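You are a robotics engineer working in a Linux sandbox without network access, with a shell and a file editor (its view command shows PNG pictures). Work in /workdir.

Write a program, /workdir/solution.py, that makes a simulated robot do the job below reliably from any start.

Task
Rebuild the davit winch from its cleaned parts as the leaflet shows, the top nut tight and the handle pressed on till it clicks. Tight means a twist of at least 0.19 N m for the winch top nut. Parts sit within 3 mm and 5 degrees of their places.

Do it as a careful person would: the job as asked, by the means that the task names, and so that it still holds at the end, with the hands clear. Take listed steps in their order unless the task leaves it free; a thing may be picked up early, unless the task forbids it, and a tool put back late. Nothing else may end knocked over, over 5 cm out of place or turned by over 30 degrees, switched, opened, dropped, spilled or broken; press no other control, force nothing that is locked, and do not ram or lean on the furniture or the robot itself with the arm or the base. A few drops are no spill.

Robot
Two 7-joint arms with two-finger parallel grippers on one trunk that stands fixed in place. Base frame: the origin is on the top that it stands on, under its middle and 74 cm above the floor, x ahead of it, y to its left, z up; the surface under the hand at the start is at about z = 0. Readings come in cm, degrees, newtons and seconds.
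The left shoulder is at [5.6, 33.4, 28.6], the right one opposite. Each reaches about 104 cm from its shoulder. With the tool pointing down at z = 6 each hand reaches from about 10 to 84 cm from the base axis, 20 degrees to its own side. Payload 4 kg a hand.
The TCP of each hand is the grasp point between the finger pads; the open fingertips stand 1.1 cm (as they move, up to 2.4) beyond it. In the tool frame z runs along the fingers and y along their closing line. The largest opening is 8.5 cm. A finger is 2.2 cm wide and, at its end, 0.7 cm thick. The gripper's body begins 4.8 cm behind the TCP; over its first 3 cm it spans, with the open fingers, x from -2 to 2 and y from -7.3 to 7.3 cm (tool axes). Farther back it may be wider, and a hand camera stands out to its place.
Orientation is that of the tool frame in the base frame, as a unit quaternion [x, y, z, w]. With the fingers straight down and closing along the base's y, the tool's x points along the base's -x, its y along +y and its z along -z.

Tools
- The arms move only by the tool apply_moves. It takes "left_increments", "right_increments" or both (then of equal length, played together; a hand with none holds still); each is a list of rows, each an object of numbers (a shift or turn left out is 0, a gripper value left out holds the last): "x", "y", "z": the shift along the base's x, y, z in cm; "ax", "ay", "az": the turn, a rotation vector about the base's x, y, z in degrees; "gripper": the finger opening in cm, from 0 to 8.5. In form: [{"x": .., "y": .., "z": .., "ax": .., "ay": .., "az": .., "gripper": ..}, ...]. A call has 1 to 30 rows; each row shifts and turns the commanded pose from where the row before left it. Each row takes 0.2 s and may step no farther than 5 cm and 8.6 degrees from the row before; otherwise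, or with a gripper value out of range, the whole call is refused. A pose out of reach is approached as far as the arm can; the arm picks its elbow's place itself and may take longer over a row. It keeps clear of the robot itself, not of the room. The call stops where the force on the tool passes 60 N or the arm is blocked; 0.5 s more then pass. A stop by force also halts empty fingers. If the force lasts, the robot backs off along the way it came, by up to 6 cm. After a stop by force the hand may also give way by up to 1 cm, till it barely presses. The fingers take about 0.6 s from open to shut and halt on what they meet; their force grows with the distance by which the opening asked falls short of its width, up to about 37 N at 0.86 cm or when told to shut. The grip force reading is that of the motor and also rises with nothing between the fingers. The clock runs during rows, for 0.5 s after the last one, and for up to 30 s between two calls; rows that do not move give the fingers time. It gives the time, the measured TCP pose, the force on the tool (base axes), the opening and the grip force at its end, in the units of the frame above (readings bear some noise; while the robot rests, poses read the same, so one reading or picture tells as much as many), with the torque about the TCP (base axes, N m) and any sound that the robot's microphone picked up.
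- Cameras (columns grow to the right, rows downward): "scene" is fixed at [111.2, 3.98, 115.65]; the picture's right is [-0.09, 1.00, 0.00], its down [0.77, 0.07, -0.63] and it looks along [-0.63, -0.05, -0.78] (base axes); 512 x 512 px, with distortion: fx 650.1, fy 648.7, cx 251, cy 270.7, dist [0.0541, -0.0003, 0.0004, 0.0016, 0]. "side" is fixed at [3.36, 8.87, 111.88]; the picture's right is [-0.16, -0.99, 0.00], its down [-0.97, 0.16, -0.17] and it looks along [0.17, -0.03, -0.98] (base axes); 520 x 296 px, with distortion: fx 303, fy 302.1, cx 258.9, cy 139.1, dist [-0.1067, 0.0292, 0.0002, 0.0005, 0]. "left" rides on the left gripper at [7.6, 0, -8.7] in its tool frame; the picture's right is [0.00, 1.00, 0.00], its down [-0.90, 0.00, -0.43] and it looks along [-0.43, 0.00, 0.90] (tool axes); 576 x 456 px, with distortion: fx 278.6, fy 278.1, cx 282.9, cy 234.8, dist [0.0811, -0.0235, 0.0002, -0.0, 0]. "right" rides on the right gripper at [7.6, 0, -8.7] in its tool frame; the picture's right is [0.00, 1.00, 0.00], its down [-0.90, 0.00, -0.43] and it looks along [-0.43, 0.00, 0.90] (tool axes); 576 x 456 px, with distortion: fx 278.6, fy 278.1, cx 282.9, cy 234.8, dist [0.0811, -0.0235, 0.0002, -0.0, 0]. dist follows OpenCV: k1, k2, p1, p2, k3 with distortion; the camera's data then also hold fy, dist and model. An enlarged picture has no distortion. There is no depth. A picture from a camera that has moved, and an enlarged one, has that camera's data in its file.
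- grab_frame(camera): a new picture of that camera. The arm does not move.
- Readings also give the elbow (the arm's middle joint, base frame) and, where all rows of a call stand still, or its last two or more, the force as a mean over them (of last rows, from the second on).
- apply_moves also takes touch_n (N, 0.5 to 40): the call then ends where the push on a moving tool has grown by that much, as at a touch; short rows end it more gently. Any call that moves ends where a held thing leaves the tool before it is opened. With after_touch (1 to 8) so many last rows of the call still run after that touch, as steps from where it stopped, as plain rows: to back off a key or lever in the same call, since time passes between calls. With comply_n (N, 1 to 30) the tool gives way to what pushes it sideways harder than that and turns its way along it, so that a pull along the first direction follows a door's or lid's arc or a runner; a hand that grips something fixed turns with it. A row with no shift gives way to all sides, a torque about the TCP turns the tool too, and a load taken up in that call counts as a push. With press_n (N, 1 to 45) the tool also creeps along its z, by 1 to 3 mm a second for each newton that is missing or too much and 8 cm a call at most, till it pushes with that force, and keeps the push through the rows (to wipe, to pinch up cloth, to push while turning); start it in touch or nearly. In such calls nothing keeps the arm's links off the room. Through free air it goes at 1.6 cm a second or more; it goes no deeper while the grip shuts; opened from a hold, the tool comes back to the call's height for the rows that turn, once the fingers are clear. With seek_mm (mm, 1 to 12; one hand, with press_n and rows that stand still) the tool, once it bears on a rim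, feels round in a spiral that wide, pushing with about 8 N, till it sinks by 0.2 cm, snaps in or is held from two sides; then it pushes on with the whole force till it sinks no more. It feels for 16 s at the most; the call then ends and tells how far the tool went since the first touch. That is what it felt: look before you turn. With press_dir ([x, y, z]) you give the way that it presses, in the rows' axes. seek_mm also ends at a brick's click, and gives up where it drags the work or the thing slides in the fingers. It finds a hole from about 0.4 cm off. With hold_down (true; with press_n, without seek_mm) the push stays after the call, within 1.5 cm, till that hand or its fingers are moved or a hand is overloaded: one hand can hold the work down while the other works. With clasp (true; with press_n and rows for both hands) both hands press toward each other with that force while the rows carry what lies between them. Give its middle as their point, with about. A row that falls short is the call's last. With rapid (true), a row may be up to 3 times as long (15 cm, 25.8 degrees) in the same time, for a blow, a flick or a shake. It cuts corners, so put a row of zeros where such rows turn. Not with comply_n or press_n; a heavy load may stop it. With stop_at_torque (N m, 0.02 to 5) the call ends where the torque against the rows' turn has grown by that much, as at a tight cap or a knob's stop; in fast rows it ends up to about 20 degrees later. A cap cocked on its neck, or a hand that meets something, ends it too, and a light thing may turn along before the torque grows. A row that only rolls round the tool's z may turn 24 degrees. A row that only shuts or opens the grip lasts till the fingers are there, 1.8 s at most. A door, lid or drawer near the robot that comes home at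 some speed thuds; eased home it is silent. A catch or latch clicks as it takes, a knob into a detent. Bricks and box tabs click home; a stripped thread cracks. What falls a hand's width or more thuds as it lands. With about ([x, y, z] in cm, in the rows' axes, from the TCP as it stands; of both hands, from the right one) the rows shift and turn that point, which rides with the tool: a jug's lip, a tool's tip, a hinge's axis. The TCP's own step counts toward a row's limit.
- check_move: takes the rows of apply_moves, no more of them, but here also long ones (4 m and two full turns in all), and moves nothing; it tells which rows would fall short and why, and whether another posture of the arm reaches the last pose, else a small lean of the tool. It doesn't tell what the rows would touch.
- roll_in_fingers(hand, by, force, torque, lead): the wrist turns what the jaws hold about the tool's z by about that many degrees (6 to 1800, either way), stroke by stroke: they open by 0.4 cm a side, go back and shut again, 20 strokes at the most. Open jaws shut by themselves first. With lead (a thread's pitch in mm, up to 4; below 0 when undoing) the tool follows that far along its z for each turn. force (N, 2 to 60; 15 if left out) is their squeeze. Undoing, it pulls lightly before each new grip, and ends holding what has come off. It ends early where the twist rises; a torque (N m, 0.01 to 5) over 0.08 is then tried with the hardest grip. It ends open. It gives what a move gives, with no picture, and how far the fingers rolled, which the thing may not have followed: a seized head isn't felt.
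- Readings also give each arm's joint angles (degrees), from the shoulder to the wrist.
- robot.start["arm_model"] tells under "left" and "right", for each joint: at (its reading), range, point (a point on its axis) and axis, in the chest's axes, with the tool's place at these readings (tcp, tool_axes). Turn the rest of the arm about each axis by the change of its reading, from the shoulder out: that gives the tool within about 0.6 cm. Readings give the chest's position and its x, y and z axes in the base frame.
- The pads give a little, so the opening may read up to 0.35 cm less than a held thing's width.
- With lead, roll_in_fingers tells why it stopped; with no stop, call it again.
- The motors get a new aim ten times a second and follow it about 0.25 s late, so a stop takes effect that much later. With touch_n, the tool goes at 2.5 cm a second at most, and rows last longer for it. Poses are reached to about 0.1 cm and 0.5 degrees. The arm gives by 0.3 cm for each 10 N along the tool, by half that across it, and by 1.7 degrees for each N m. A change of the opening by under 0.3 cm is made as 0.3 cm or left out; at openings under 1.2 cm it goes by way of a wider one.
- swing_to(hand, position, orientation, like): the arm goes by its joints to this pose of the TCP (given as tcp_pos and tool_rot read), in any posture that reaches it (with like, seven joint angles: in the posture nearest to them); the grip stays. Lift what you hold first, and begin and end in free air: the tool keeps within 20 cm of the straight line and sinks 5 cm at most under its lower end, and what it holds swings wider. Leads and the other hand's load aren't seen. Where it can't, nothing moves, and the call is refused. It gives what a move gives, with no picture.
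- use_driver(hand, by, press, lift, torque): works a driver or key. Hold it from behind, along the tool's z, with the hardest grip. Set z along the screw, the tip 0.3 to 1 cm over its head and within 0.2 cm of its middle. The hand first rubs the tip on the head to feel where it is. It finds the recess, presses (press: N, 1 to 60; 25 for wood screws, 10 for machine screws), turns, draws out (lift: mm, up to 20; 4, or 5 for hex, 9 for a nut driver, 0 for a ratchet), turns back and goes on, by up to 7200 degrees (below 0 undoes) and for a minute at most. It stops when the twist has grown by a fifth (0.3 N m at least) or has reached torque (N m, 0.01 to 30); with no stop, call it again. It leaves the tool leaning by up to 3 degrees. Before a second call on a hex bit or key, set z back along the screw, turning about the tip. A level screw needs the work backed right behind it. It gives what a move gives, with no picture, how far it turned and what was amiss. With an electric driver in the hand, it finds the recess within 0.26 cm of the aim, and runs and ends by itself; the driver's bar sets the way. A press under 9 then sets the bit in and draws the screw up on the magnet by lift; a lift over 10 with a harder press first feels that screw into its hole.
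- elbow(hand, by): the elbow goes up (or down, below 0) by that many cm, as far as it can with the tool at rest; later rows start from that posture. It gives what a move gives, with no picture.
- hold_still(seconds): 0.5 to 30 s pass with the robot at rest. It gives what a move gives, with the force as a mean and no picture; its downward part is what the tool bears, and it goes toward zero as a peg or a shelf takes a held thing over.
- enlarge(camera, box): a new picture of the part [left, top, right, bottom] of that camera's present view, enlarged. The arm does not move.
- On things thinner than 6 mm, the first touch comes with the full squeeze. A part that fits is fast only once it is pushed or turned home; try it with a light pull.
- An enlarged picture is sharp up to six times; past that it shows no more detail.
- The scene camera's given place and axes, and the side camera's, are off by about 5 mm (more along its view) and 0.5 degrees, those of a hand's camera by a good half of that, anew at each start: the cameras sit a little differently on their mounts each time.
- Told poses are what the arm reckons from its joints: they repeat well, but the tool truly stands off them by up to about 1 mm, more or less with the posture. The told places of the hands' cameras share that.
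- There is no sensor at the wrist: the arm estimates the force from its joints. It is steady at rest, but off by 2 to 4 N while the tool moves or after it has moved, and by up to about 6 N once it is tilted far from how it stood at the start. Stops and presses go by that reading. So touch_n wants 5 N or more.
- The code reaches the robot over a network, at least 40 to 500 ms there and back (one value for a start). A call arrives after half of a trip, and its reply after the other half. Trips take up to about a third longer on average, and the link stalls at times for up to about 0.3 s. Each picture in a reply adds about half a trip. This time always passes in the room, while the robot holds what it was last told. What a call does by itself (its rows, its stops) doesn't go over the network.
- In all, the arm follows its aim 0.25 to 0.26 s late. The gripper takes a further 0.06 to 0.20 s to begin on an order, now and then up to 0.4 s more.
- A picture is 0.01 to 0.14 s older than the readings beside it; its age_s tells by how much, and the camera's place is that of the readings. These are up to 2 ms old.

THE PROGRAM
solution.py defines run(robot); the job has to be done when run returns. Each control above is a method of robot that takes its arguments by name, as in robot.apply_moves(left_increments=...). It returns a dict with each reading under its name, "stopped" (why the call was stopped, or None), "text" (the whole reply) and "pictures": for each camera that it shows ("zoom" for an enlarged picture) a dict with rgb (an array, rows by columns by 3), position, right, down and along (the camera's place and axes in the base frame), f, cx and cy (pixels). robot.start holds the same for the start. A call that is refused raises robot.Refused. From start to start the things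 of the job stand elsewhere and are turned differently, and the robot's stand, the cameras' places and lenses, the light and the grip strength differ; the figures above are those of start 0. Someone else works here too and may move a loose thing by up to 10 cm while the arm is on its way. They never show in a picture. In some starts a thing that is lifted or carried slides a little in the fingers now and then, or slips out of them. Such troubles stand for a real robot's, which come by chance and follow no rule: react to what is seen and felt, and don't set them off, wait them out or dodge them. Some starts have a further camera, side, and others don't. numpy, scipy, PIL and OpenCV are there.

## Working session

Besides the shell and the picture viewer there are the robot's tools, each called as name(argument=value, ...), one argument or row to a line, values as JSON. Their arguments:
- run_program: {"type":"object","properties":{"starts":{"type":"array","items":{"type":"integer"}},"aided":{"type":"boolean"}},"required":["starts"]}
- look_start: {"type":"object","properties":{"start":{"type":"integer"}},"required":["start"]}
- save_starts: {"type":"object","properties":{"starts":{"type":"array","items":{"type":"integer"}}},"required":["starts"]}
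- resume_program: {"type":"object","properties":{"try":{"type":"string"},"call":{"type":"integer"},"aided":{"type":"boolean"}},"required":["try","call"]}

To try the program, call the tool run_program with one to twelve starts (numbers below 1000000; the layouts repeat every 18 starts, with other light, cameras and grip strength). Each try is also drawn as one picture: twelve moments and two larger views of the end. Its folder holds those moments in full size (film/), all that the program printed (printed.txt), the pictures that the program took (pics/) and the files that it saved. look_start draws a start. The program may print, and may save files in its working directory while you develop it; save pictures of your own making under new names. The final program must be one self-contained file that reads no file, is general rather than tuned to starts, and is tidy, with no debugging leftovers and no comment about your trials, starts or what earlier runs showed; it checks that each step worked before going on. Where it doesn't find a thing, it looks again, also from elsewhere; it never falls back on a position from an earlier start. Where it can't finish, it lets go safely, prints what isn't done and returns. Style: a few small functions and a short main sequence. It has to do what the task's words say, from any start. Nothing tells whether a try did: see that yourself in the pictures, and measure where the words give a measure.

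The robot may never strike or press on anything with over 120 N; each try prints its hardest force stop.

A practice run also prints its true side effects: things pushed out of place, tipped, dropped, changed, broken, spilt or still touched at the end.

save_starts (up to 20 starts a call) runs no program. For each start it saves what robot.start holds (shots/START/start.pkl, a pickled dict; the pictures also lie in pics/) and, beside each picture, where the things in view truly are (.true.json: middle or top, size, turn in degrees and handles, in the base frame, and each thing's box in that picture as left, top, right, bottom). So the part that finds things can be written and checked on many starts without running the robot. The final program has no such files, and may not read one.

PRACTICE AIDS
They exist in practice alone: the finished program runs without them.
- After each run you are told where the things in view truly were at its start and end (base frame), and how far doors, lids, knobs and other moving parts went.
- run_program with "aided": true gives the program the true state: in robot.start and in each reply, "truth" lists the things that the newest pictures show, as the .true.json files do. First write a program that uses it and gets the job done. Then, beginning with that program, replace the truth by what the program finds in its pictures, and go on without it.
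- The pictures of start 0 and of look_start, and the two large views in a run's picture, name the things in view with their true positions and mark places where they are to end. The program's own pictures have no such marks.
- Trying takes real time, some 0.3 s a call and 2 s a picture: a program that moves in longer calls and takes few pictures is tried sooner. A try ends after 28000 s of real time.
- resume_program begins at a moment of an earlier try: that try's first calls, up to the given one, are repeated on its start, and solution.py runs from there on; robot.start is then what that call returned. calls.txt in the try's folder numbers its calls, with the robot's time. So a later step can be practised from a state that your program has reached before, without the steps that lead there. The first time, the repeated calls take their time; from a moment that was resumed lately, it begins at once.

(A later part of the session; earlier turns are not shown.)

```bash
cd /workdir && cat src/25_kinds.py && cat src/48_find.py
```

```text
# ---------------------------------------------------------------- parts

@dataclass(eq=False)
class Kind:
    """A sort of part, the same after a turn by its period (0 if round), which may also lie in other ways.

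    It is gripped across its width with the lowest point of the pads at the grip point,
    at one of the tilts, and at one of the yaws or at any. If only a piece of it is fit to be pinched, that is its core.
    """
    name: str
    shape: Shape
    period: float
    lying: tuple
    width: float = 0.0
    grip: tuple = (0, 0, 0.25)
    tilts: tuple = (0, 26, 38, 45, 52, 60)
    yaws: tuple = ()
    core: list = None

    @property
    def rests(self):
        return [(np.eye(4), self.period)] + [(rest, 360) for rest in self.lying]


def on_side(*rolls):
    return [turn(x=90) @ turn(z=roll) for roll in rolls]


PEDESTAL = Kind("pedestal", pedestal_shape(), 90, ())
DECK = Shape(PEDESTAL.shape.solids[:3], spacing=0.25)
LARGE_GEAR = Kind("large gear", gear(2.05, 1.835, 1.228, 25), 14.4, on_side(0, 7.2), 4.1)
SMALL_GEAR = Kind("small gear", gear(1.34, 1.13, 0.428, 16), 22.5, on_side(0, 11.25), 2.65)
CARRIER = Kind("carrier", carrier_shape(), 120, (), 3.52, (0, 0, 0.65), core=rod((1.76, 0.4), (1.76, 1.85)))
PAWL = Kind("pawl", pawl_shape(), 360, on_side(-9.4), 2.45, (0.64, 0, 0.25), yaws=(90, 270))
BEARING = Kind("bearing", tube(1.76, 2.6, 1.235, 1.29, (0.32, 2.28)), 0, on_side(0), 3.52, (0, 0, 0.8))
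SPACER = Kind("spacer", tube(1.685, 1.6, 1.235, 1.336), 0, on_side(0), 3.37, (0, 0, 0.3))
DRUM = Kind("drum", drum_shape(), 0, (), 5.8, (0, 0, 8.8), (0,), core=rod((2.9, 8.2), (2.9, 10.3)))
PLATE = Kind("top plate", tube(2.6, 0.4, 0.94, 1.04), 0, (), 5.2, (0, 0, -0.1), (0,))
NUT = Kind("top nut", gear(1.755, 1.64, 0.93, 30, 1.2, 0.39), 12, on_side(0, 6), 3.46, (0, 0, 0.3), (0,))
HANDLE = Kind("handle", handle_shape(), 360, (turn(x=90), turn(x=-90)), 1.72, (6.5, 0, 0.35), (0,), (0,),
              box((6.5, 8.5), (-0.83, 0.83), (0.45, 1.37)))
SMALL_KINDS = LARGE_GEAR, SMALL_GEAR, PAWL, BEARING, SPACER, NUT
BIG_KINDS = DRUM, HANDLE, CARRIER, PLATE


@dataclass(eq=False)
class Step:
    """A part, its seat on the pedestal, the top of the pin or shaft that it goes over, and how far short it is let go."""
    kind: Kind
    seat: np.ndarray
    top: float = 15.8
    short: float = 0.0


# The order of the leaflet. The small gears are turned so that they mesh with the large one.
STEPS = [Step(LARGE_GEAR, shift(z=1.97)),
         *[Step(SMALL_GEAR, shift(*polar(PIN_RING, angle), 1.97) @ turn(z=11.25 + angle * 41 / 16), 4.27) for angle in (0, 120, 240)],
         Step(CARRIER, shift(z=3.4)),
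         *[Step(PAWL, shift(z=3.48) @ seat, 5.05) for seat in PAWL_SEATS],
         Step(BEARING, shift(z=5.26)), Step(SPACER, shift(z=7.86)), Step(BEARING, shift(z=9.46)),
         Step(DRUM, shift(z=1.97)), Step(PLATE, shift(z=12.48), short=0.5), Step(NUT, shift(z=12.88), short=1.3),
         Step(HANDLE, shift(z=14.4) @ turn(z=-90))]


LIKELY, SURE = 0.4, 0.5


@dataclass(eq=False)
class Part:
    """A part as it was last seen, and how well the picture bore it out."""
    kind: Kind
    pose: np.ndarray
    support: float = 0.0
    seated: bool = False

    @property
    def middle(self):
        return apply(self.pose, self.kind.shape.middle)

    @property
    def sure(self):
        return self.seated or self.support > SURE


# ---------------------------------------------------------------- finding

RESTING = 1, 0.02, 0.3, 10


def spot_pedestal(view):
    """The pedestal's pose in this picture alone, where the camera may be nearer or farther than told."""
    shape, poses = PEDESTAL.shape, []
    for (_, guess), level in product(search(view, DECK, np.eye(4), 90, TRAY_TOP), (0, -0.8, 0.8)):
        middle = apply(guess, DECK.middle)
        pose = fit(view, shape, shift(*view.ground(view.project(middle), middle[2] + level) - middle) @ guess, (1, 1, 2, 3), 0.3)
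        poses += [pose @ turn(z=yaw) for yaw in range(0, 360, 90)]
    view.cover([])
    pose = fit(view, shape, max(poses, key=lambda pose: support(view, shape, pose)), (1, 1, 2, 3))
    log('pedestal', difference(np.eye(4), pose), support(view, shape, pose))  # DEV
    if support(view, shape, pose) < SURE:
        raise Trouble("the pedestal is not to be seen")
    return pose


def calibrate(bench, arm):
    """Work out from three views of the pedestal where it stands, and how this camera sits on its hand."""
    middle, views = bench.base[:3, 3] + (0, 0, 5), []
    for yaw, tilt in (90, 30), (180, 0), (270, 0):
        bench.use(arm).travel(viewpoint(middle, 29, yaw * arm.side, tilt, 22))
        arm.rest()
        views.append(arm.look(middle, 22))
    poses = [spot_pedestal(view) for view in views]
    marks = [(6, 0, 1), (-6, 0, 1), (0, 6, 1), (0, -6, 1), (0, 0, 15)]
    pixels = [view.project(apply(pose, marks)) for view, pose in zip(views, poses)]

    def misses(values):
        arm.mount = nudge(np.eye(4), values[:6])
        bench.base = shift(*values[6:8], TRAY_TOP) @ turn(z=values[8])
        return np.r_[np.ravel([view.project(apply(bench.base, marks)) for view in views]) - np.ravel(pixels), values[:6]]

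    if abs(misses(least_squares(misses, np.r_[np.zeros(6), poses[0][:2, 3], yaw_of(poses[0])]).x)).max() > 4:
        raise Trouble("the views of the pedestal disagree")
    log('calib', arm.name, difference(np.eye(4), arm.mount), difference(np.eye(4), bench.base))  # DEV


def find_leaflet(bench, arm):
    """Note where the leaflet stands behind the tray, so as to keep clear of it."""
    point = apply(bench.base, (22, 0, 8))
    arm.travel(viewpoint(point, 47, 180 * arm.side, 28, 15))
    arm.rest()
    view = arm.look(point, 100)
    poses = [fit(view, LEAFLET, bench.base @ shift(18.55, y, -TRAY_TOP) @ turn(y=29.5), (1, 0.05, 1, 2), 0.7)
             for y in np.arange(-25, 25, 1.0)]
    bench.leaflet = max(poses, key=lambda pose: support(view, LEAFLET, pose))
    log('leaflet', bench.robot.n, difference(np.eye(4), bench.leaflet), sorted({(round(support(view, LEAFLET, pose), 2).item(), round(pose[1, 3])) for pose in poses})[::-1][:8])  # DEV


def get_bearings(bench):
    """Find the pedestal and the leaflet, and calibrate both cameras."""
    arm = bench.use(bench.arms[1])
    for y, yaw in (0, -180), (-15, -150), (15, -210), (0, -120):
        try:
            point = np.array([42, y, TRAY_TOP])
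            arm.travel(viewpoint(point, 45, yaw, 5))
            bench.base = spot_pedestal(arm.look(point - (7, 0, 0), 50))
            calibrate(bench, arm)
            calibrate(bench, bench.arms[0])
            return find_leaflet(bench, bench.arms[0])
        except Trouble:
            bench.use(arm)
    raise Trouble("the pedestal was not found")


def sighting(view, kind, guess, slack=RESTING, reach=0.2, trust=1.0):
    """The part fitted near the guess."""
    pose = fit(view, kind.shape, guess, slack, reach)
    return Part(kind, pose, trust * support(view, kind.shape, pose))


def surest(parts):
    return max(parts, key=lambda part: part.support)


def edge_length(view, part):
    return visible_edges(view, part.kind.shape, part.pose)[2].sum()


def foot_gap(bench, kind, pose):
    """How far the part's lowest point is above what is under it."""
    corners = apply(pose, kind.shape.corners)
    foot = corners[corners[:, 2] < corners[:, 2].min() + 0.03].mean(0)
    return foot[2] - bench.floor(foot)


def grounded(bench, view, kind, pose):
    """The pose moved along the line of sight until the part rests on what is under it."""
    middle = apply(pose, kind.shape.middle)
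    return shift(*view.ground(view.project(middle), middle[2] - foot_gap(bench, kind, pose)) - middle) @ pose


def jiggled(view, part):
    """Sightings of the part turned round or a little to one side, in case a shadow or a glint was taken for its edge."""
    steps = [shift(*polar(0.5, yaw_of(part.pose) + angle)) for angle in range(0, 360, 60)]
    steps.append(shift(*part.middle) @ turn(z=180) @ shift(*-part.middle))
    return [part] + [sighting(view, part.kind, step @ part.pose) for step in steps]


def leaning(bench, view, part, others):
    """Sightings of the part as leaning on one of the other things, or as lying on top of one."""
    kind, found = part.kind, []
    for axis in np.array([(0, 0), (1, 0), (-1, 0), (0, 1), (0, -1)]) * min(16, 90 / kind.shape.size[0]):
        tipped = shift(*part.middle) @ turn(*axis) @ shift(*-part.middle) @ part.pose
        free = sighting(view, kind, tipped, (1, 0.5, 15, 10), 0.25, 0.75)
        found += [free] * int(foot_gap(bench, kind, free.pose) > 0.2)
        pose = grounded(bench, view, kind, free.pose)
        propped = others.query(apply(pose, kind.shape.cloud))[0].min() < 0.4
        found.append(sighting(view, kind, pose, (1, 0.03, 15, 10), 0.1, 0.9 if propped else 0.75))
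    return found


def likeliest(view, kinds, level, near=None):
    """The likeliest parts on that level, in each way in which they can rest; the best one first."""
    guesses = [Part(kind, pose, score) for kind in kinds for rest, period in kind.rests
               for score, pose in search(view, kind.shape, rest, period, level, near)]
    return sorted(guesses, key=lambda guess: -guess.support)


def identify(bench, view, kinds, known=None):
    """The part of these kinds that explains the most edges round the picture's point, or None."""
    point, things, others = view.point, bench.things(known), cKDTree(bench.cloud(known))
    dump(bench, 'identify', point=point, kinds=[k.name for k in kinds], known=bench.parts.index(known) if known else None)  # DEV
    view.cover(things, decks=False)
    view.screen(things, circle(1.5, point[2] + 0.5, point, 12))
    guesses = [replace(guess, pose=grounded(bench, view, guess.kind, guess.pose)) for guess in likeliest(view, kinds, bench.floor(point), point)]
    resting = [sighting(view, guess.kind, guess.pose) for guess in guesses + [known] * bool(known)]
    resting.sort(key=lambda part: (0.2 - part.support) * edge_length(view, part))
    rivals = {part.kind: part for part in reversed(resting) if lean_of(part.pose) < 45 or part.support > LIKELY}
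    resting = [surest(jiggled(view, part)) for part in resting[:3]] + [part for part in rivals.values() if part not in resting[:3]]
    found = [((seen.support - 0.25) * edge_length(view, part), seen)
             for part in resting for seen in [part] + leaning(bench, view, part, others) if bench.has_room(seen)]
    _, part = max(found, key=itemgetter(0), default=(0, None))
    log_found(bench, view, point, resting, found, part)  # DEV
    expected = part and known and norm(part.middle - known.middle) < 0.6
    return part if part and part.support > LIKELY - 0.1 * bool(expected) else None


def look_again(bench, arm, part):
    """Bring the part's pose up to date from close by."""
    seen = identify(bench, arm.look(part.middle, max(part.kind.shape.size) + 6), [part.kind], part)
    if not seen:
        bench.parts.remove(part)
        bench.refuted.append(part)
        raise Trouble(f"the {part.kind.name} is not where it should be")
    unmoved = norm(seen.middle - part.middle) < 0.6
    part.pose, part.support = seen.pose, max(seen.support, part.support * unmoved)


def scan(bench, arm, view):
    """Bring what is known of the loose parts in this picture up to date. With more effort, fainter signs count."""
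    def examine(point, kinds, width):
        part = identify(bench, arm.look(point, width), kinds)
        if part:
            bench.add(part)

    def cover(things):
        view.cover(things, decks=not bench.effort)
        view.free &= bench.is_open(view.ground(np.dstack(np.meshgrid(*map(np.arange, view.size))), 0.7))

    least, tried = 0.1 * 0.8 ** min(bench.effort, 4), []
    for part in [part for part in bench.parts if not part.seated and view.shows(part.middle[None])[0]]:
        if sighting(view, part.kind, part.pose, (0.2, 0.1, 1, 5), 0.1).support < (0.25 if part.sure else LIKELY):
            bench.parts.remove(part)
    for kind in filter(bench.lacks, BIG_KINDS):
        cover(bench.things())
        for guess in likeliest(view, [kind], TRAY_TOP)[:1 + bool(bench.effort)]:
            if guess.support > 1.5 * least and bench.lacks(kind):
                examine(guess.middle, [kind], max(kind.shape.size) + 8)
    while len(tried) < 14 and any(map(bench.lacks, SMALL_KINDS)):
        cover([thing for thing in bench.things() if thing[0] is not TRAY_RIM] + tried)
        pixel, share = busiest(view)
        if share < least:
            break
        point = view.ground(pixel, TRAY_TOP + 1)
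        examine(view.ground(pixel, bench.floor(point) + 1), [kind for kind in SMALL_KINDS if bench.may_be_at(kind, point)], 11)
        tried.append((SMALL_GEAR.shape, shift(*point[:2], TRAY_TOP)))


def survey(bench, wanted, near):
    """Look over the table, beginning near that point, until no part of the wanted kinds is lacking.

    After a search in vain the views come from other sides, and take in the table's corners.
    """
    cells = [(apply(bench.base, (x, y, 0)), (180, 130, 230)[bench.effort % 3], tilt)
             for x, tilt in ((9, 5), (-15, -10)) for y in (31, 0, -31)]
    for arm in bench.arms if bench.effort else []:
        cells += [(arm.shoulder * (0.5, 1, 0), 90, 35), (apply(bench.base, (25, 33 * arm.side, 0)), 180, 25)]
    for point, yaw, tilt in sorted(cells, key=lambda cell: norm(cell[0] - near)):
        across = point[1] - bench.base[1, 3]
        arm = bench.use(bench.arm if abs(across) < 15 else bench.arms[int(across < 0)])
        arm.travel(viewpoint(point, 40, yaw * arm.side, tilt))
        arm.rest()
        scan(bench, arm, arm.look(point, 41 + 10 * (bench.effort > 1)))
        if not any(map(bench.lacks, wanted)):
            break
    bench.effort = bench.effort + 1 if any(map(bench.lacks, wanted)) else 0
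    bench.parts = [part for part in bench.parts if part.sure or bench.lacks(part.kind)]
```

```bash
cd /workdir && cat src/10_poses.py src/40_arms.py src/45_bench.py
```

```text
"""Rebuild the davit winch in the order of its leaflet.

Every part is found and measured by fitting its edges to pictures of the hand
cameras, which are first calibrated on the pedestal. Lengths are in cm, angles in
degrees and poses are 4 x 4 matrices. A part's origin is the foot of its bore.
"""
from contextlib import suppress
from dataclasses import dataclass, replace
from functools import cached_property
from itertools import product
from operator import itemgetter

import cv2
import numpy as np
from numpy.linalg import inv, norm
from scipy.optimize import least_squares
from scipy.spatial import cKDTree
from scipy.spatial.transform import Rotation


class Trouble(Exception):
    """A step did not work out."""


class Lost(Trouble):
    """A part has left the fingers."""


# ---------------------------------------------------------------- poses

def shift(x=0.0, y=0.0, z=0.0):
    pose = np.eye(4)
    pose[:3, 3] = x, y, z
    return pose


def turn(x=0.0, y=0.0, z=0.0):
    """The turn by a rotation vector."""
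    pose = np.eye(4)
    pose[:3, :3] = cv2.Rodrigues(np.radians([x, y, z]))[0]
    return pose


def apply(pose, points):
    return np.asarray(points, float) @ pose[:3, :3].T + pose[:3, 3]


def length(vectors):
    return np.sqrt(np.einsum("...i,...i", vectors, vectors))


def difference(start, end):
    """The shift and the rotation vector that lead from one pose to another."""
    spin = Rotation.from_matrix(end[:3, :3] @ start[:3, :3].T).as_rotvec(degrees=True)
    return np.r_[end[:3, 3] - start[:3, 3], spin]


def nudge(pose, step):
    """The pose after a shift and a turn about its own origin, both in base axes."""
    moved = turn(*step[3:]) @ pose
    moved[:3, 3] = pose[:3, 3] + step[:3]
    return moved


def at_height(pose, z):
    return shift(z=z - pose[2, 3]) @ pose


def lean_of(pose):
    return np.degrees(np.arccos(np.clip(pose[2, 2], -1, 1)))


def yaw_of(pose):
    return np.degrees(np.arctan2(-pose[0, 1], pose[1, 1]))


def levelled(pose, z):
    return shift(*pose[:2, 3], z) @ turn(z=yaw_of(pose))


def wrap(angle):
    return (angle + 180) % 360 - 180


def tightness(room, ample):
    """A cost that rises from 0 where the room is ample to 1 where there is none."""
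    return np.maximum(0, 1 - room / ample) ** 2


def pointing(yaw, tilt):
    """The tool pointing down, its body tilted toward yaw with the camera uppermost."""
    return turn(z=yaw) @ turn(y=tilt + 180)


# ---------------------------------------------------------------- arms

CAMERA = np.array([7.6, 0, -8.7])
CAMERA_AXES = np.array([[0, 1, 0], [-0.903, 0, -0.43], [-0.43, 0, 0.903]])
CARRY, CARRY_OVER_HANDLE = 22.0, 29.0


@dataclass
class Load:
    """A part in the hand: its pose there, its width between the pads, and the tool's pose when it was taken."""
    part: Part
    pose: np.ndarray
    width: float
    origin: np.ndarray


class Arm:
    """One arm with its gripper and camera."""

    def __init__(self, robot, name):
        self.robot, self.name, self.side = robot, name, 1 if name == "left" else -1
        model = robot.start["arm_model"][name]
        joints = np.array(model["point"]) + robot.start["chest position"]
        self.shoulder = np.r_[joints[0, :2], joints[1, 2]]
        self.links = norm(joints[3] - joints[1]), norm(joints[5] - joints[3])
        self.wrist = norm(np.subtract(model["tcp"], model["point"][5]))
        self.lens = robot.start["pictures"][name]
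        self.mount, self.aim, self.load, self.clicked, self.carry = np.eye(4), np.eye(4), None, False, CARRY
        self.open_air = np.array([35, 16 * self.side, 50])
        self.read(robot.start)

    def read(self, reply):
        self.reply = reply
        self.pose = shift(*reply[self.name + "_tcp_pos"])
        self.pose[:3, :3] = Rotation.from_quat(reply[self.name + "_tool_rot"]).as_matrix()
        self.opening = reply[self.name + "_opening"]
        self.force = np.array(reply[self.name + "_contact_force"])
        self.joints = np.array(reply[self.name + "_joint angles"])

    def clearance(self, tool, elbows):
        """For each elbow place, how far the arm stays from the leaning trunk and from the arms' columns."""
        wrist, columns = apply(tool, (0, 0, -self.wrist)), self.shoulder[:2] * [(1, 1), (1, -1)]
        limbs = np.concatenate([np.linspace(elbows, wrist, 5), np.linspace(wrist, [apply(tool, (0, 0, -12))] * len(elbows), 4)])
        trunk = np.hypot(limbs[..., 0] + 0.27 * (limbs[..., 2] - 6), limbs[..., 1]) - 7
        hand = norm(apply(tool, HAND_CORNERS)[:, None, :2] - columns, axis=2).min() - 5.5
        return np.minimum(2 * trunk, norm(limbs[..., :2] - columns[1], axis=2) - 9.5).min(0).clip(None, hand)

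    def posture(self, *tools):
        """The strain of the easiest elbow place for all these tool poses, and the first one's joints."""
        upper, fore = self.links
        swivels = np.radians(np.arange(-60, 61, 15))[:, None]
        strain, sets = abs(swivels[:, 0]) * 0.5, []
        for tool in tools:
            span = tool[:3, 3] - self.wrist * tool[:3, 2] - self.shoulder
            length = norm(span)
            if not upper - fore < length < upper + fore or self.side * self.heading(tool) < -90:
                return np.inf, None
            bend = np.degrees(np.arccos((length ** 2 - upper ** 2 - fore ** 2) / (2 * upper * fore)))
            rise = np.arccos((upper ** 2 + length ** 2 - fore ** 2) / (2 * upper * length))
            ahead = span / length
            up = np.array([0, 0, 1]) - ahead[2] * ahead + (1e-6, 0, 0)
            out = (np.cos(swivels) * up + np.sin(swivels) * np.cross(up, ahead)) / norm(up)
            axis, bone = np.cross(out, ahead), np.cos(rise) * ahead + np.sin(rise) * out
            frame = np.stack([np.cross(axis, bone), axis, bone], axis=2)
            hand = (frame @ turn(y=bend)[:3, :3]).transpose(0, 2, 1) @ (tool @ turn(z=180))[:3, :3]
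            joints = np.c_[euler(frame, 2, 90), np.full(len(frame), bend), euler(hand, 0, 125)]
            joints *= (-self.side, 1, self.side, 1, self.side, 1, self.side)
            room = np.array([175, 126, 175, 145, 175, 117, 175]) - abs(joints)
            room[:, 3] = 2 * np.minimum(room[:, 3], bend - 15)
            upright = 180 - self.side * (self.wound_yaw(tool, joints[:, 6]) - self.bearing(self.turning_place(tool)))
            jump, gap = abs(joints - sets[0]).max(1) if sets else 0, self.clearance(tool, self.shoulder + upper * bone)
            strain = strain + 2 * tightness(room, 30).sum(1) + tightness(abs(joints[:, 5]), 35) + 5 * tightness(gap, 5)
            strain[(room.min(1) < 4) | (joints[:, 0] > 125) | (jump > 150) | (abs(upright) > 185) | (gap < 0)] = np.inf
            sets.append(joints)
        return strain.min(), sets[0][strain.argmin()]

    def rows(self, poses, step, angle=8.4):
        rows, start = [], self.pose
        for pose in poses:
            way = difference(start, pose)
            count = int(max(norm(way[:3]) / step, norm(way[3:]) / angle)) + 1
            rows += [dict(zip(("x", "y", "z", "ax", "ay", "az"), (way / count).tolist()))] * count
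            start = pose
        return rows

    def play(self, rows, **options):
        self.read(self.robot.apply_moves(**{self.name + "_increments": rows}, **options))
        log('    play', self.name, len(rows), options, self.reply['t'], self.pose[:3, 3], self.force, self.opening, self.reply['stopped'], self.reply.get('heard', ''))  # DEV
        self.clicked |= any(sound in self.reply.get("heard", "") for sound in ("snap", "click"))
        if self.load and (self.opening < 0.5 or "left the tool" in (self.reply["stopped"] or "")):
            raise Lost(f"the {self.load.part.kind.name} is not in the fingers")

    def move(self, *poses, step=4.5, **options):
        """Go straight through the poses; tell whether the last one was reached."""
        rows = self.rows(poses, step)
        for first in range(0, len(rows), 30):
            self.play(rows[first:first + 30], **options)
            if self.reply["stopped"]:
                return False
            if "out of reach" in self.reply["text"]:
                break
        miss = difference(self.pose, poses[-1])
        return norm(miss[:3]) < 0.7 and norm(miss[3:]) < 2.5

    def follow(self, route):
        """Go along a route, and feel the way on its last leg if that leads down among the things."""
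        *way, goal = route
        if self.raised(goal)[2, 3] < goal[2, 3] + 0.5:
            return self.move(*route)
        return self.move(*way) and self.move(goal, step=1, touch_n=20)

    def settle(self, pose):
        """Go to a pose close by as exactly as the arm can."""
        for _ in range(4):
            self.move(pose, step=1.5)
            miss = difference(self.pose, pose)
            if norm(miss[:2]) < 0.05 and norm(miss[3:]) < 0.5:
                break

    def grip(self, opening):
        self.play([{"gripper": min(float(opening), 8.5)}])

    def raised(self, tool, more=0):
        """The pose lifted until the hand and its load clear all that stands on the tray. Behind the arm it also backs off."""
        hanging = self.load.pose[2, 3] if self.load else 0
        lift = max(0, self.carry + more + max(0, hanging - 3) - tool[2, 3])
        return shift(*polar(0.8 * lift * self.is_behind(tool), self.heading(tool)), lift) @ tool

    def rise(self, more=0):
        if self.raised(self.pose, more)[2, 3] > self.pose[2, 3] + 1:
            self.move(self.raised(self.pose, more))

    def bearing(self, point):
        """The point's direction from the shoulder; what lies behind it is counted round the outside."""
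        return wrap(np.degrees(np.arctan2(*(point - self.shoulder)[1::-1])) - 45 * self.side) + 45 * self.side

    def heading(self, tool):
        return self.bearing(apply(tool, (0, 0, -self.wrist)))

    def wound_yaw(self, tool, last_joint):
        """The tool's yaw, counted in the turn that this angle of the last joint stands for."""
        rough = self.heading(tool) + self.side * (180 - last_joint)
        return rough + wrap(yaw_of(tool) - rough)

    def is_behind(self, tool):
        return self.side * self.heading(tool) > 120

    def orbit(self, bearing):
        return np.r_[self.shoulder[:2] + polar(45, bearing), CARRY]

    def turning_place(self, tool):
        """The point in the open that is nearest to this pose."""
        if self.is_behind(tool):
            return self.orbit(self.heading(tool))
        return self.open_air + np.clip(self.raised(tool)[:3, 3] - self.open_air, (-9, -28, -28), (9, 28, 0))

    def routes(self, goal, joints):
        """Ways from here to the goal: up, across and down.

        The way behind the arm leads round the outside of its column. Long turns are made upright, in the open.
        A detour past the shoulder lets the arm bring its elbow round.
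        """
        yaws = self.wound_yaw(self.pose, self.joints[6]), self.wound_yaw(goal, joints[6])
        start, end = self.raised(self.pose), self.raised(goal)
        if norm(difference(self.pose, goal)[[0, 1, 3, 4, 5]] * (10, 10, 1, 1, 1)) < 25:
            yield [at_height(self.pose, max(self.pose[2, 3], goal[2, 3])), goal]
        if self.is_behind(start) or self.is_behind(end):
            circling = np.linspace(*np.c_[[self.bearing(self.turning_place(pose)) for pose in (start, end)], yaws], 10)
            yield [start, *[self.raised(shift(*self.orbit(bearing)) @ pointing(yaw, 0)) for bearing, yaw in circling], end, goal]
        if abs(yaws[1] - yaws[0]) < 50:
            yield [start, end, goal]
        for first in self.turning_place(start), (23, 32 * self.side, 35), (24, 20 * self.side, 40), (25, 42 * self.side, 35):
            turning = np.linspace(*np.c_[(first, self.turning_place(end)), yaws], int(abs(yaws[1] - yaws[0]) / 40) + 2)
            yield [start, *[shift(x, y, z) @ pointing(yaw, 0) for x, y, z, yaw in turning], end, goal]

    def swing(self, goal, joints):
        """Go by the joints to a pose in free air; tell whether the arm found a way."""
        try:
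            self.read(self.robot.swing_to(hand=self.name, position=goal[:3, 3].tolist(), like=joints.tolist(),
                                          orientation=Rotation.from_matrix(goal[:3, :3]).as_quat().tolist()))
        except self.robot.Refused:
            return False
        return True

    def unwind(self):
        """Go out into the open, and there into an easy posture."""
        easy = shift(*self.open_air) @ pointing(150 * self.side, 0)
        self.move(shift(*self.open_air) @ pointing(yaw_of(self.pose), 0))
        self.swing(easy, self.posture(easy)[1])
        log('UNWIND', self.name, self.joints)  # DEV

    def travel(self, goal, *onward):
        """Go to a pose above the work, in a posture from which the onward poses can be reached.

        An empty hand that arrives with its wrist turned over is swung round at once: a loaded one seldom can be.
        """
        self.aim = (goal, *onward)[-1]
        strain, joints = self.posture(goal, *onward)
        if strain == np.inf:
            strain, joints = self.posture(self.aim)
        for attempt in range(4 if strain < np.inf else 0):
            route = next((route for route in self.routes(goal, joints) if self.can_follow(*route, *onward)), None)
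            if route and self.follow(route) and (self.load or attempt or abs(self.joints[4] - joints[4]) < 100):
                return
            if route and self.reply["stopped"]:
                break
            log('SHORT' if route else 'SWING', self.name, attempt, goal[:3, 3], self.joints, joints, self.robot.last.get('text', '')[:200])  # DEV
            self.rise(6)
            if attempt < 3 and not self.swing(self.raised(goal, 6), joints):
                self.unwind()
        raise Trouble("the arm does not get there")

    def park(self):
        spot = shift(20, 78 * self.side, 36) @ pointing(180 * self.side, 0)
        if norm(difference(self.pose, spot)) > 5:
            self.travel(spot)

    def can_follow(self, *poses):
        try:
            return "fall short" not in self.robot.check_move(**{self.name + "_increments": self.rows(poses, 999, 999)})["text"]
        except self.robot.Refused:
            return False

    def rest(self):
        self.read(self.robot.hold_still(seconds=0.5))

    def look(self, point, width):
        """An enlarged picture of about that width around the point."""
        x, y, depth = CAMERA_AXES @ (apply(inv(self.pose), point) - CAMERA)
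        lens, ray = self.lens, np.array([x, y]) / depth
        stretch = 1 + lens["dist"][0] * (ray @ ray) + lens["dist"][1] * (ray @ ray) ** 2
        size = np.array(lens["rgb"].shape[1::-1], float)
        half = size / 2 * np.clip(width / depth * lens["f"] / size[0], 1 / 6, 1)
        middle = np.clip(ray * stretch * lens["f"] + (lens["cx"], lens["cy"]), half, size - half)
        reply = self.robot.enlarge(camera=self.name, box=[*(middle - half).tolist(), *(middle + half).tolist()])
        return View(self, reply["pictures"]["zoom"], point)


def euler(frames, which, limit):
    """Angles about z, y and z, on the branch that keeps one of them within the limit."""
    angles = np.degrees(np.c_[np.arctan2(frames[:, 1, 2], frames[:, 0, 2]), np.arccos(frames[:, 2, 2].clip(-1, 1)),
                              np.arctan2(frames[:, 2, 1], -frames[:, 2, 0])])
    return np.where(abs(angles[:, [which]]) > limit, wrap(angles * (1, -1, 1) + (180, 0, 180)), angles)


def viewpoint(point, distance, yaw, tilt, inward=5):
    """The tool pose that shows the point at that distance, so many degrees inward of the tool's z."""
    tool = pointing(yaw, tilt)
    ray = np.array([-np.sin(np.radians(inward)), 0, np.cos(np.radians(inward))])
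    return shift(*(point - tool[:3, :3] @ (CAMERA + distance * ray))) @ tool


# ---------------------------------------------------------------- the bench

TRAY_TOP = 1.2
TRAY_RIM = Shape([solid for side in (1, -1) for solid in box((16.6 * side, 17.4 * side), (-40, 40), (-1.2, 0.6))
                  + box((-17.4, 17.4), (39.15 * side, 40 * side), (-1.2, 0.6))], spacing=0.3)
PLATE_STAND = Shape(rod((1.7, 0), (1.7, 0.9), at=(10, -32)) + rod((0.6, 0.9), (0.6, 2), at=(10, -32)))
LEAFLET = Shape([solid for z in range(0, 30, 3) for solid in box((0, 0.1), (-21, 21), (z, z + 3))], plain=True,
                marks=[np.array([(0, -21, 0), (0, 21, 0), (0, 21, 29.7), (0, -21, 29.7)])], spacing=0.5)
COLUMN = Shape(rod(*[(5.3, z) for z in range(0, 34, 3)], sides=24), spacing=1)
TRUNK = Shape(rod(*[(3.2 if z > 12 else 5, z) for z in range(0, 34, 3)], sides=24), spacing=1)


class Bench:
    """The arms, and all that is known of the things on the table."""

    def __init__(self, robot):
        self.robot, self.arms = robot, [Arm(robot, "left"), Arm(robot, "right")]
        self.arm, self.base, self.leaflet, self.step = None, None, None, STEPS[0]
        self.parts, self.refuted, self.failures, self.effort = [], [], [], 0
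        self.posts = [(TRUNK, shift(1.6) @ turn(y=-15))] + [(COLUMN, shift(*arm.shoulder[:2])) for arm in self.arms]

    def floor(self, points):
        """The height on which a part rests at these points: the next seat, the pedestal, the plate's stand, the tray or the table."""
        x, y, _ = apply(inv(self.base), points).T
        (seat_x, seat_y, seat_z), radius = self.step.seat[:3, 3], np.hypot(x, y)
        levels = [(np.hypot(x - seat_x, y - seat_y) < 0.9, TRAY_TOP + seat_z), ((radius < 4.49) & (seat_z > 3.5), 5.05),
                  (radius < 5.46, 3.17), (np.maximum(abs(x), abs(y)) < 7.5, 2.03),
                  (np.hypot(x - 10, y + 32) < 1.7, 2.1), ((abs(x) < 17) & (abs(y) < 39.6), TRAY_TOP)]
        return np.select(*zip(*levels), 0.0)[()]

    def things(self, *without):
        """The shapes and poses of everything but these parts."""
        return [(PEDESTAL.shape, self.base), (TRAY_RIM, self.base), (LEAFLET, self.leaflet), *self.posts,
                *[(part.kind.shape, part.pose) for part in self.parts if part not in without]]

    def cloud(self, *without):
        return np.vstack([apply(pose, shape.cloud) for shape, pose in self.things(*without) + [(PLATE_STAND, self.base)]])

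    def is_open(self, points):
        """Which of these points are over the table and not under the leaflet."""
        table, leaflet = apply(inv(self.base), points), apply(inv(self.leaflet), points)
        return (table[..., 0] > -40.5) & (abs(table[..., 1]) < 49.4) & ((leaflet[..., 0] < -2) | (abs(leaflet[..., 1]) > 22))

    def has_room(self, part):
        """Whether the part can be there: in the open, and not in the robot, a fitted part like it, the tray's rim or the pedestal."""
        shape, placed = part.kind.shape, inv(self.base) @ part.pose
        clashes = [post.encloses(apply(inv(pose), [part.middle])) for post, pose in self.posts]
        clashes += [norm(other.middle - part.middle) < 0.7 * min(shape.size) for other in self.parts if other.seated and other.kind is part.kind]
        clashes += [shape.encloses(apply(inv(placed), TRAY_RIM.cloud)), lean_of(placed) > 45 and PEDESTAL.shape.encloses(apply(placed, shape.cloud))]
        return self.is_open(part.middle) and not any(clashes)

    def loose(self, kind):
        return sorted((part for part in self.parts if part.kind is kind and not part.seated), key=lambda part: -part.support)

    def lacks(self, kind):
        return sum(step.kind is kind for step in STEPS) > sum(part.kind is kind and part.sure for part in self.parts)

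    def may_be_at(self, kind, point):
        """Whether a part of this kind is lacking, or was last seen near enough to have been moved there."""
        return self.lacks(kind) or any(norm(part.middle - point) < 15 for part in self.loose(kind))

    def add(self, part):
        """Note a part, in the stead of any that was thought to fill the same space.

        It counts for less where a close look has found nothing before.
        """
        part.support *= 0.85 ** sum(other.kind is part.kind and norm(other.middle - part.middle) < 2 for other in self.refuted)
        space = cKDTree(apply(part.pose, part.kind.shape.cloud))
        if part.support > LIKELY:
            self.parts = [part] + [other for other in self.parts
                                   if other.seated or space.query(apply(other.pose, other.kind.shape.cloud))[0].mean() > 0.8]

    def use(self, arm):
        """Move the other arm out of this one's way."""
        if arm is not self.arm:
            self.arms[arm is self.arms[0]].park()
            self.arm = arm
        return arm
```

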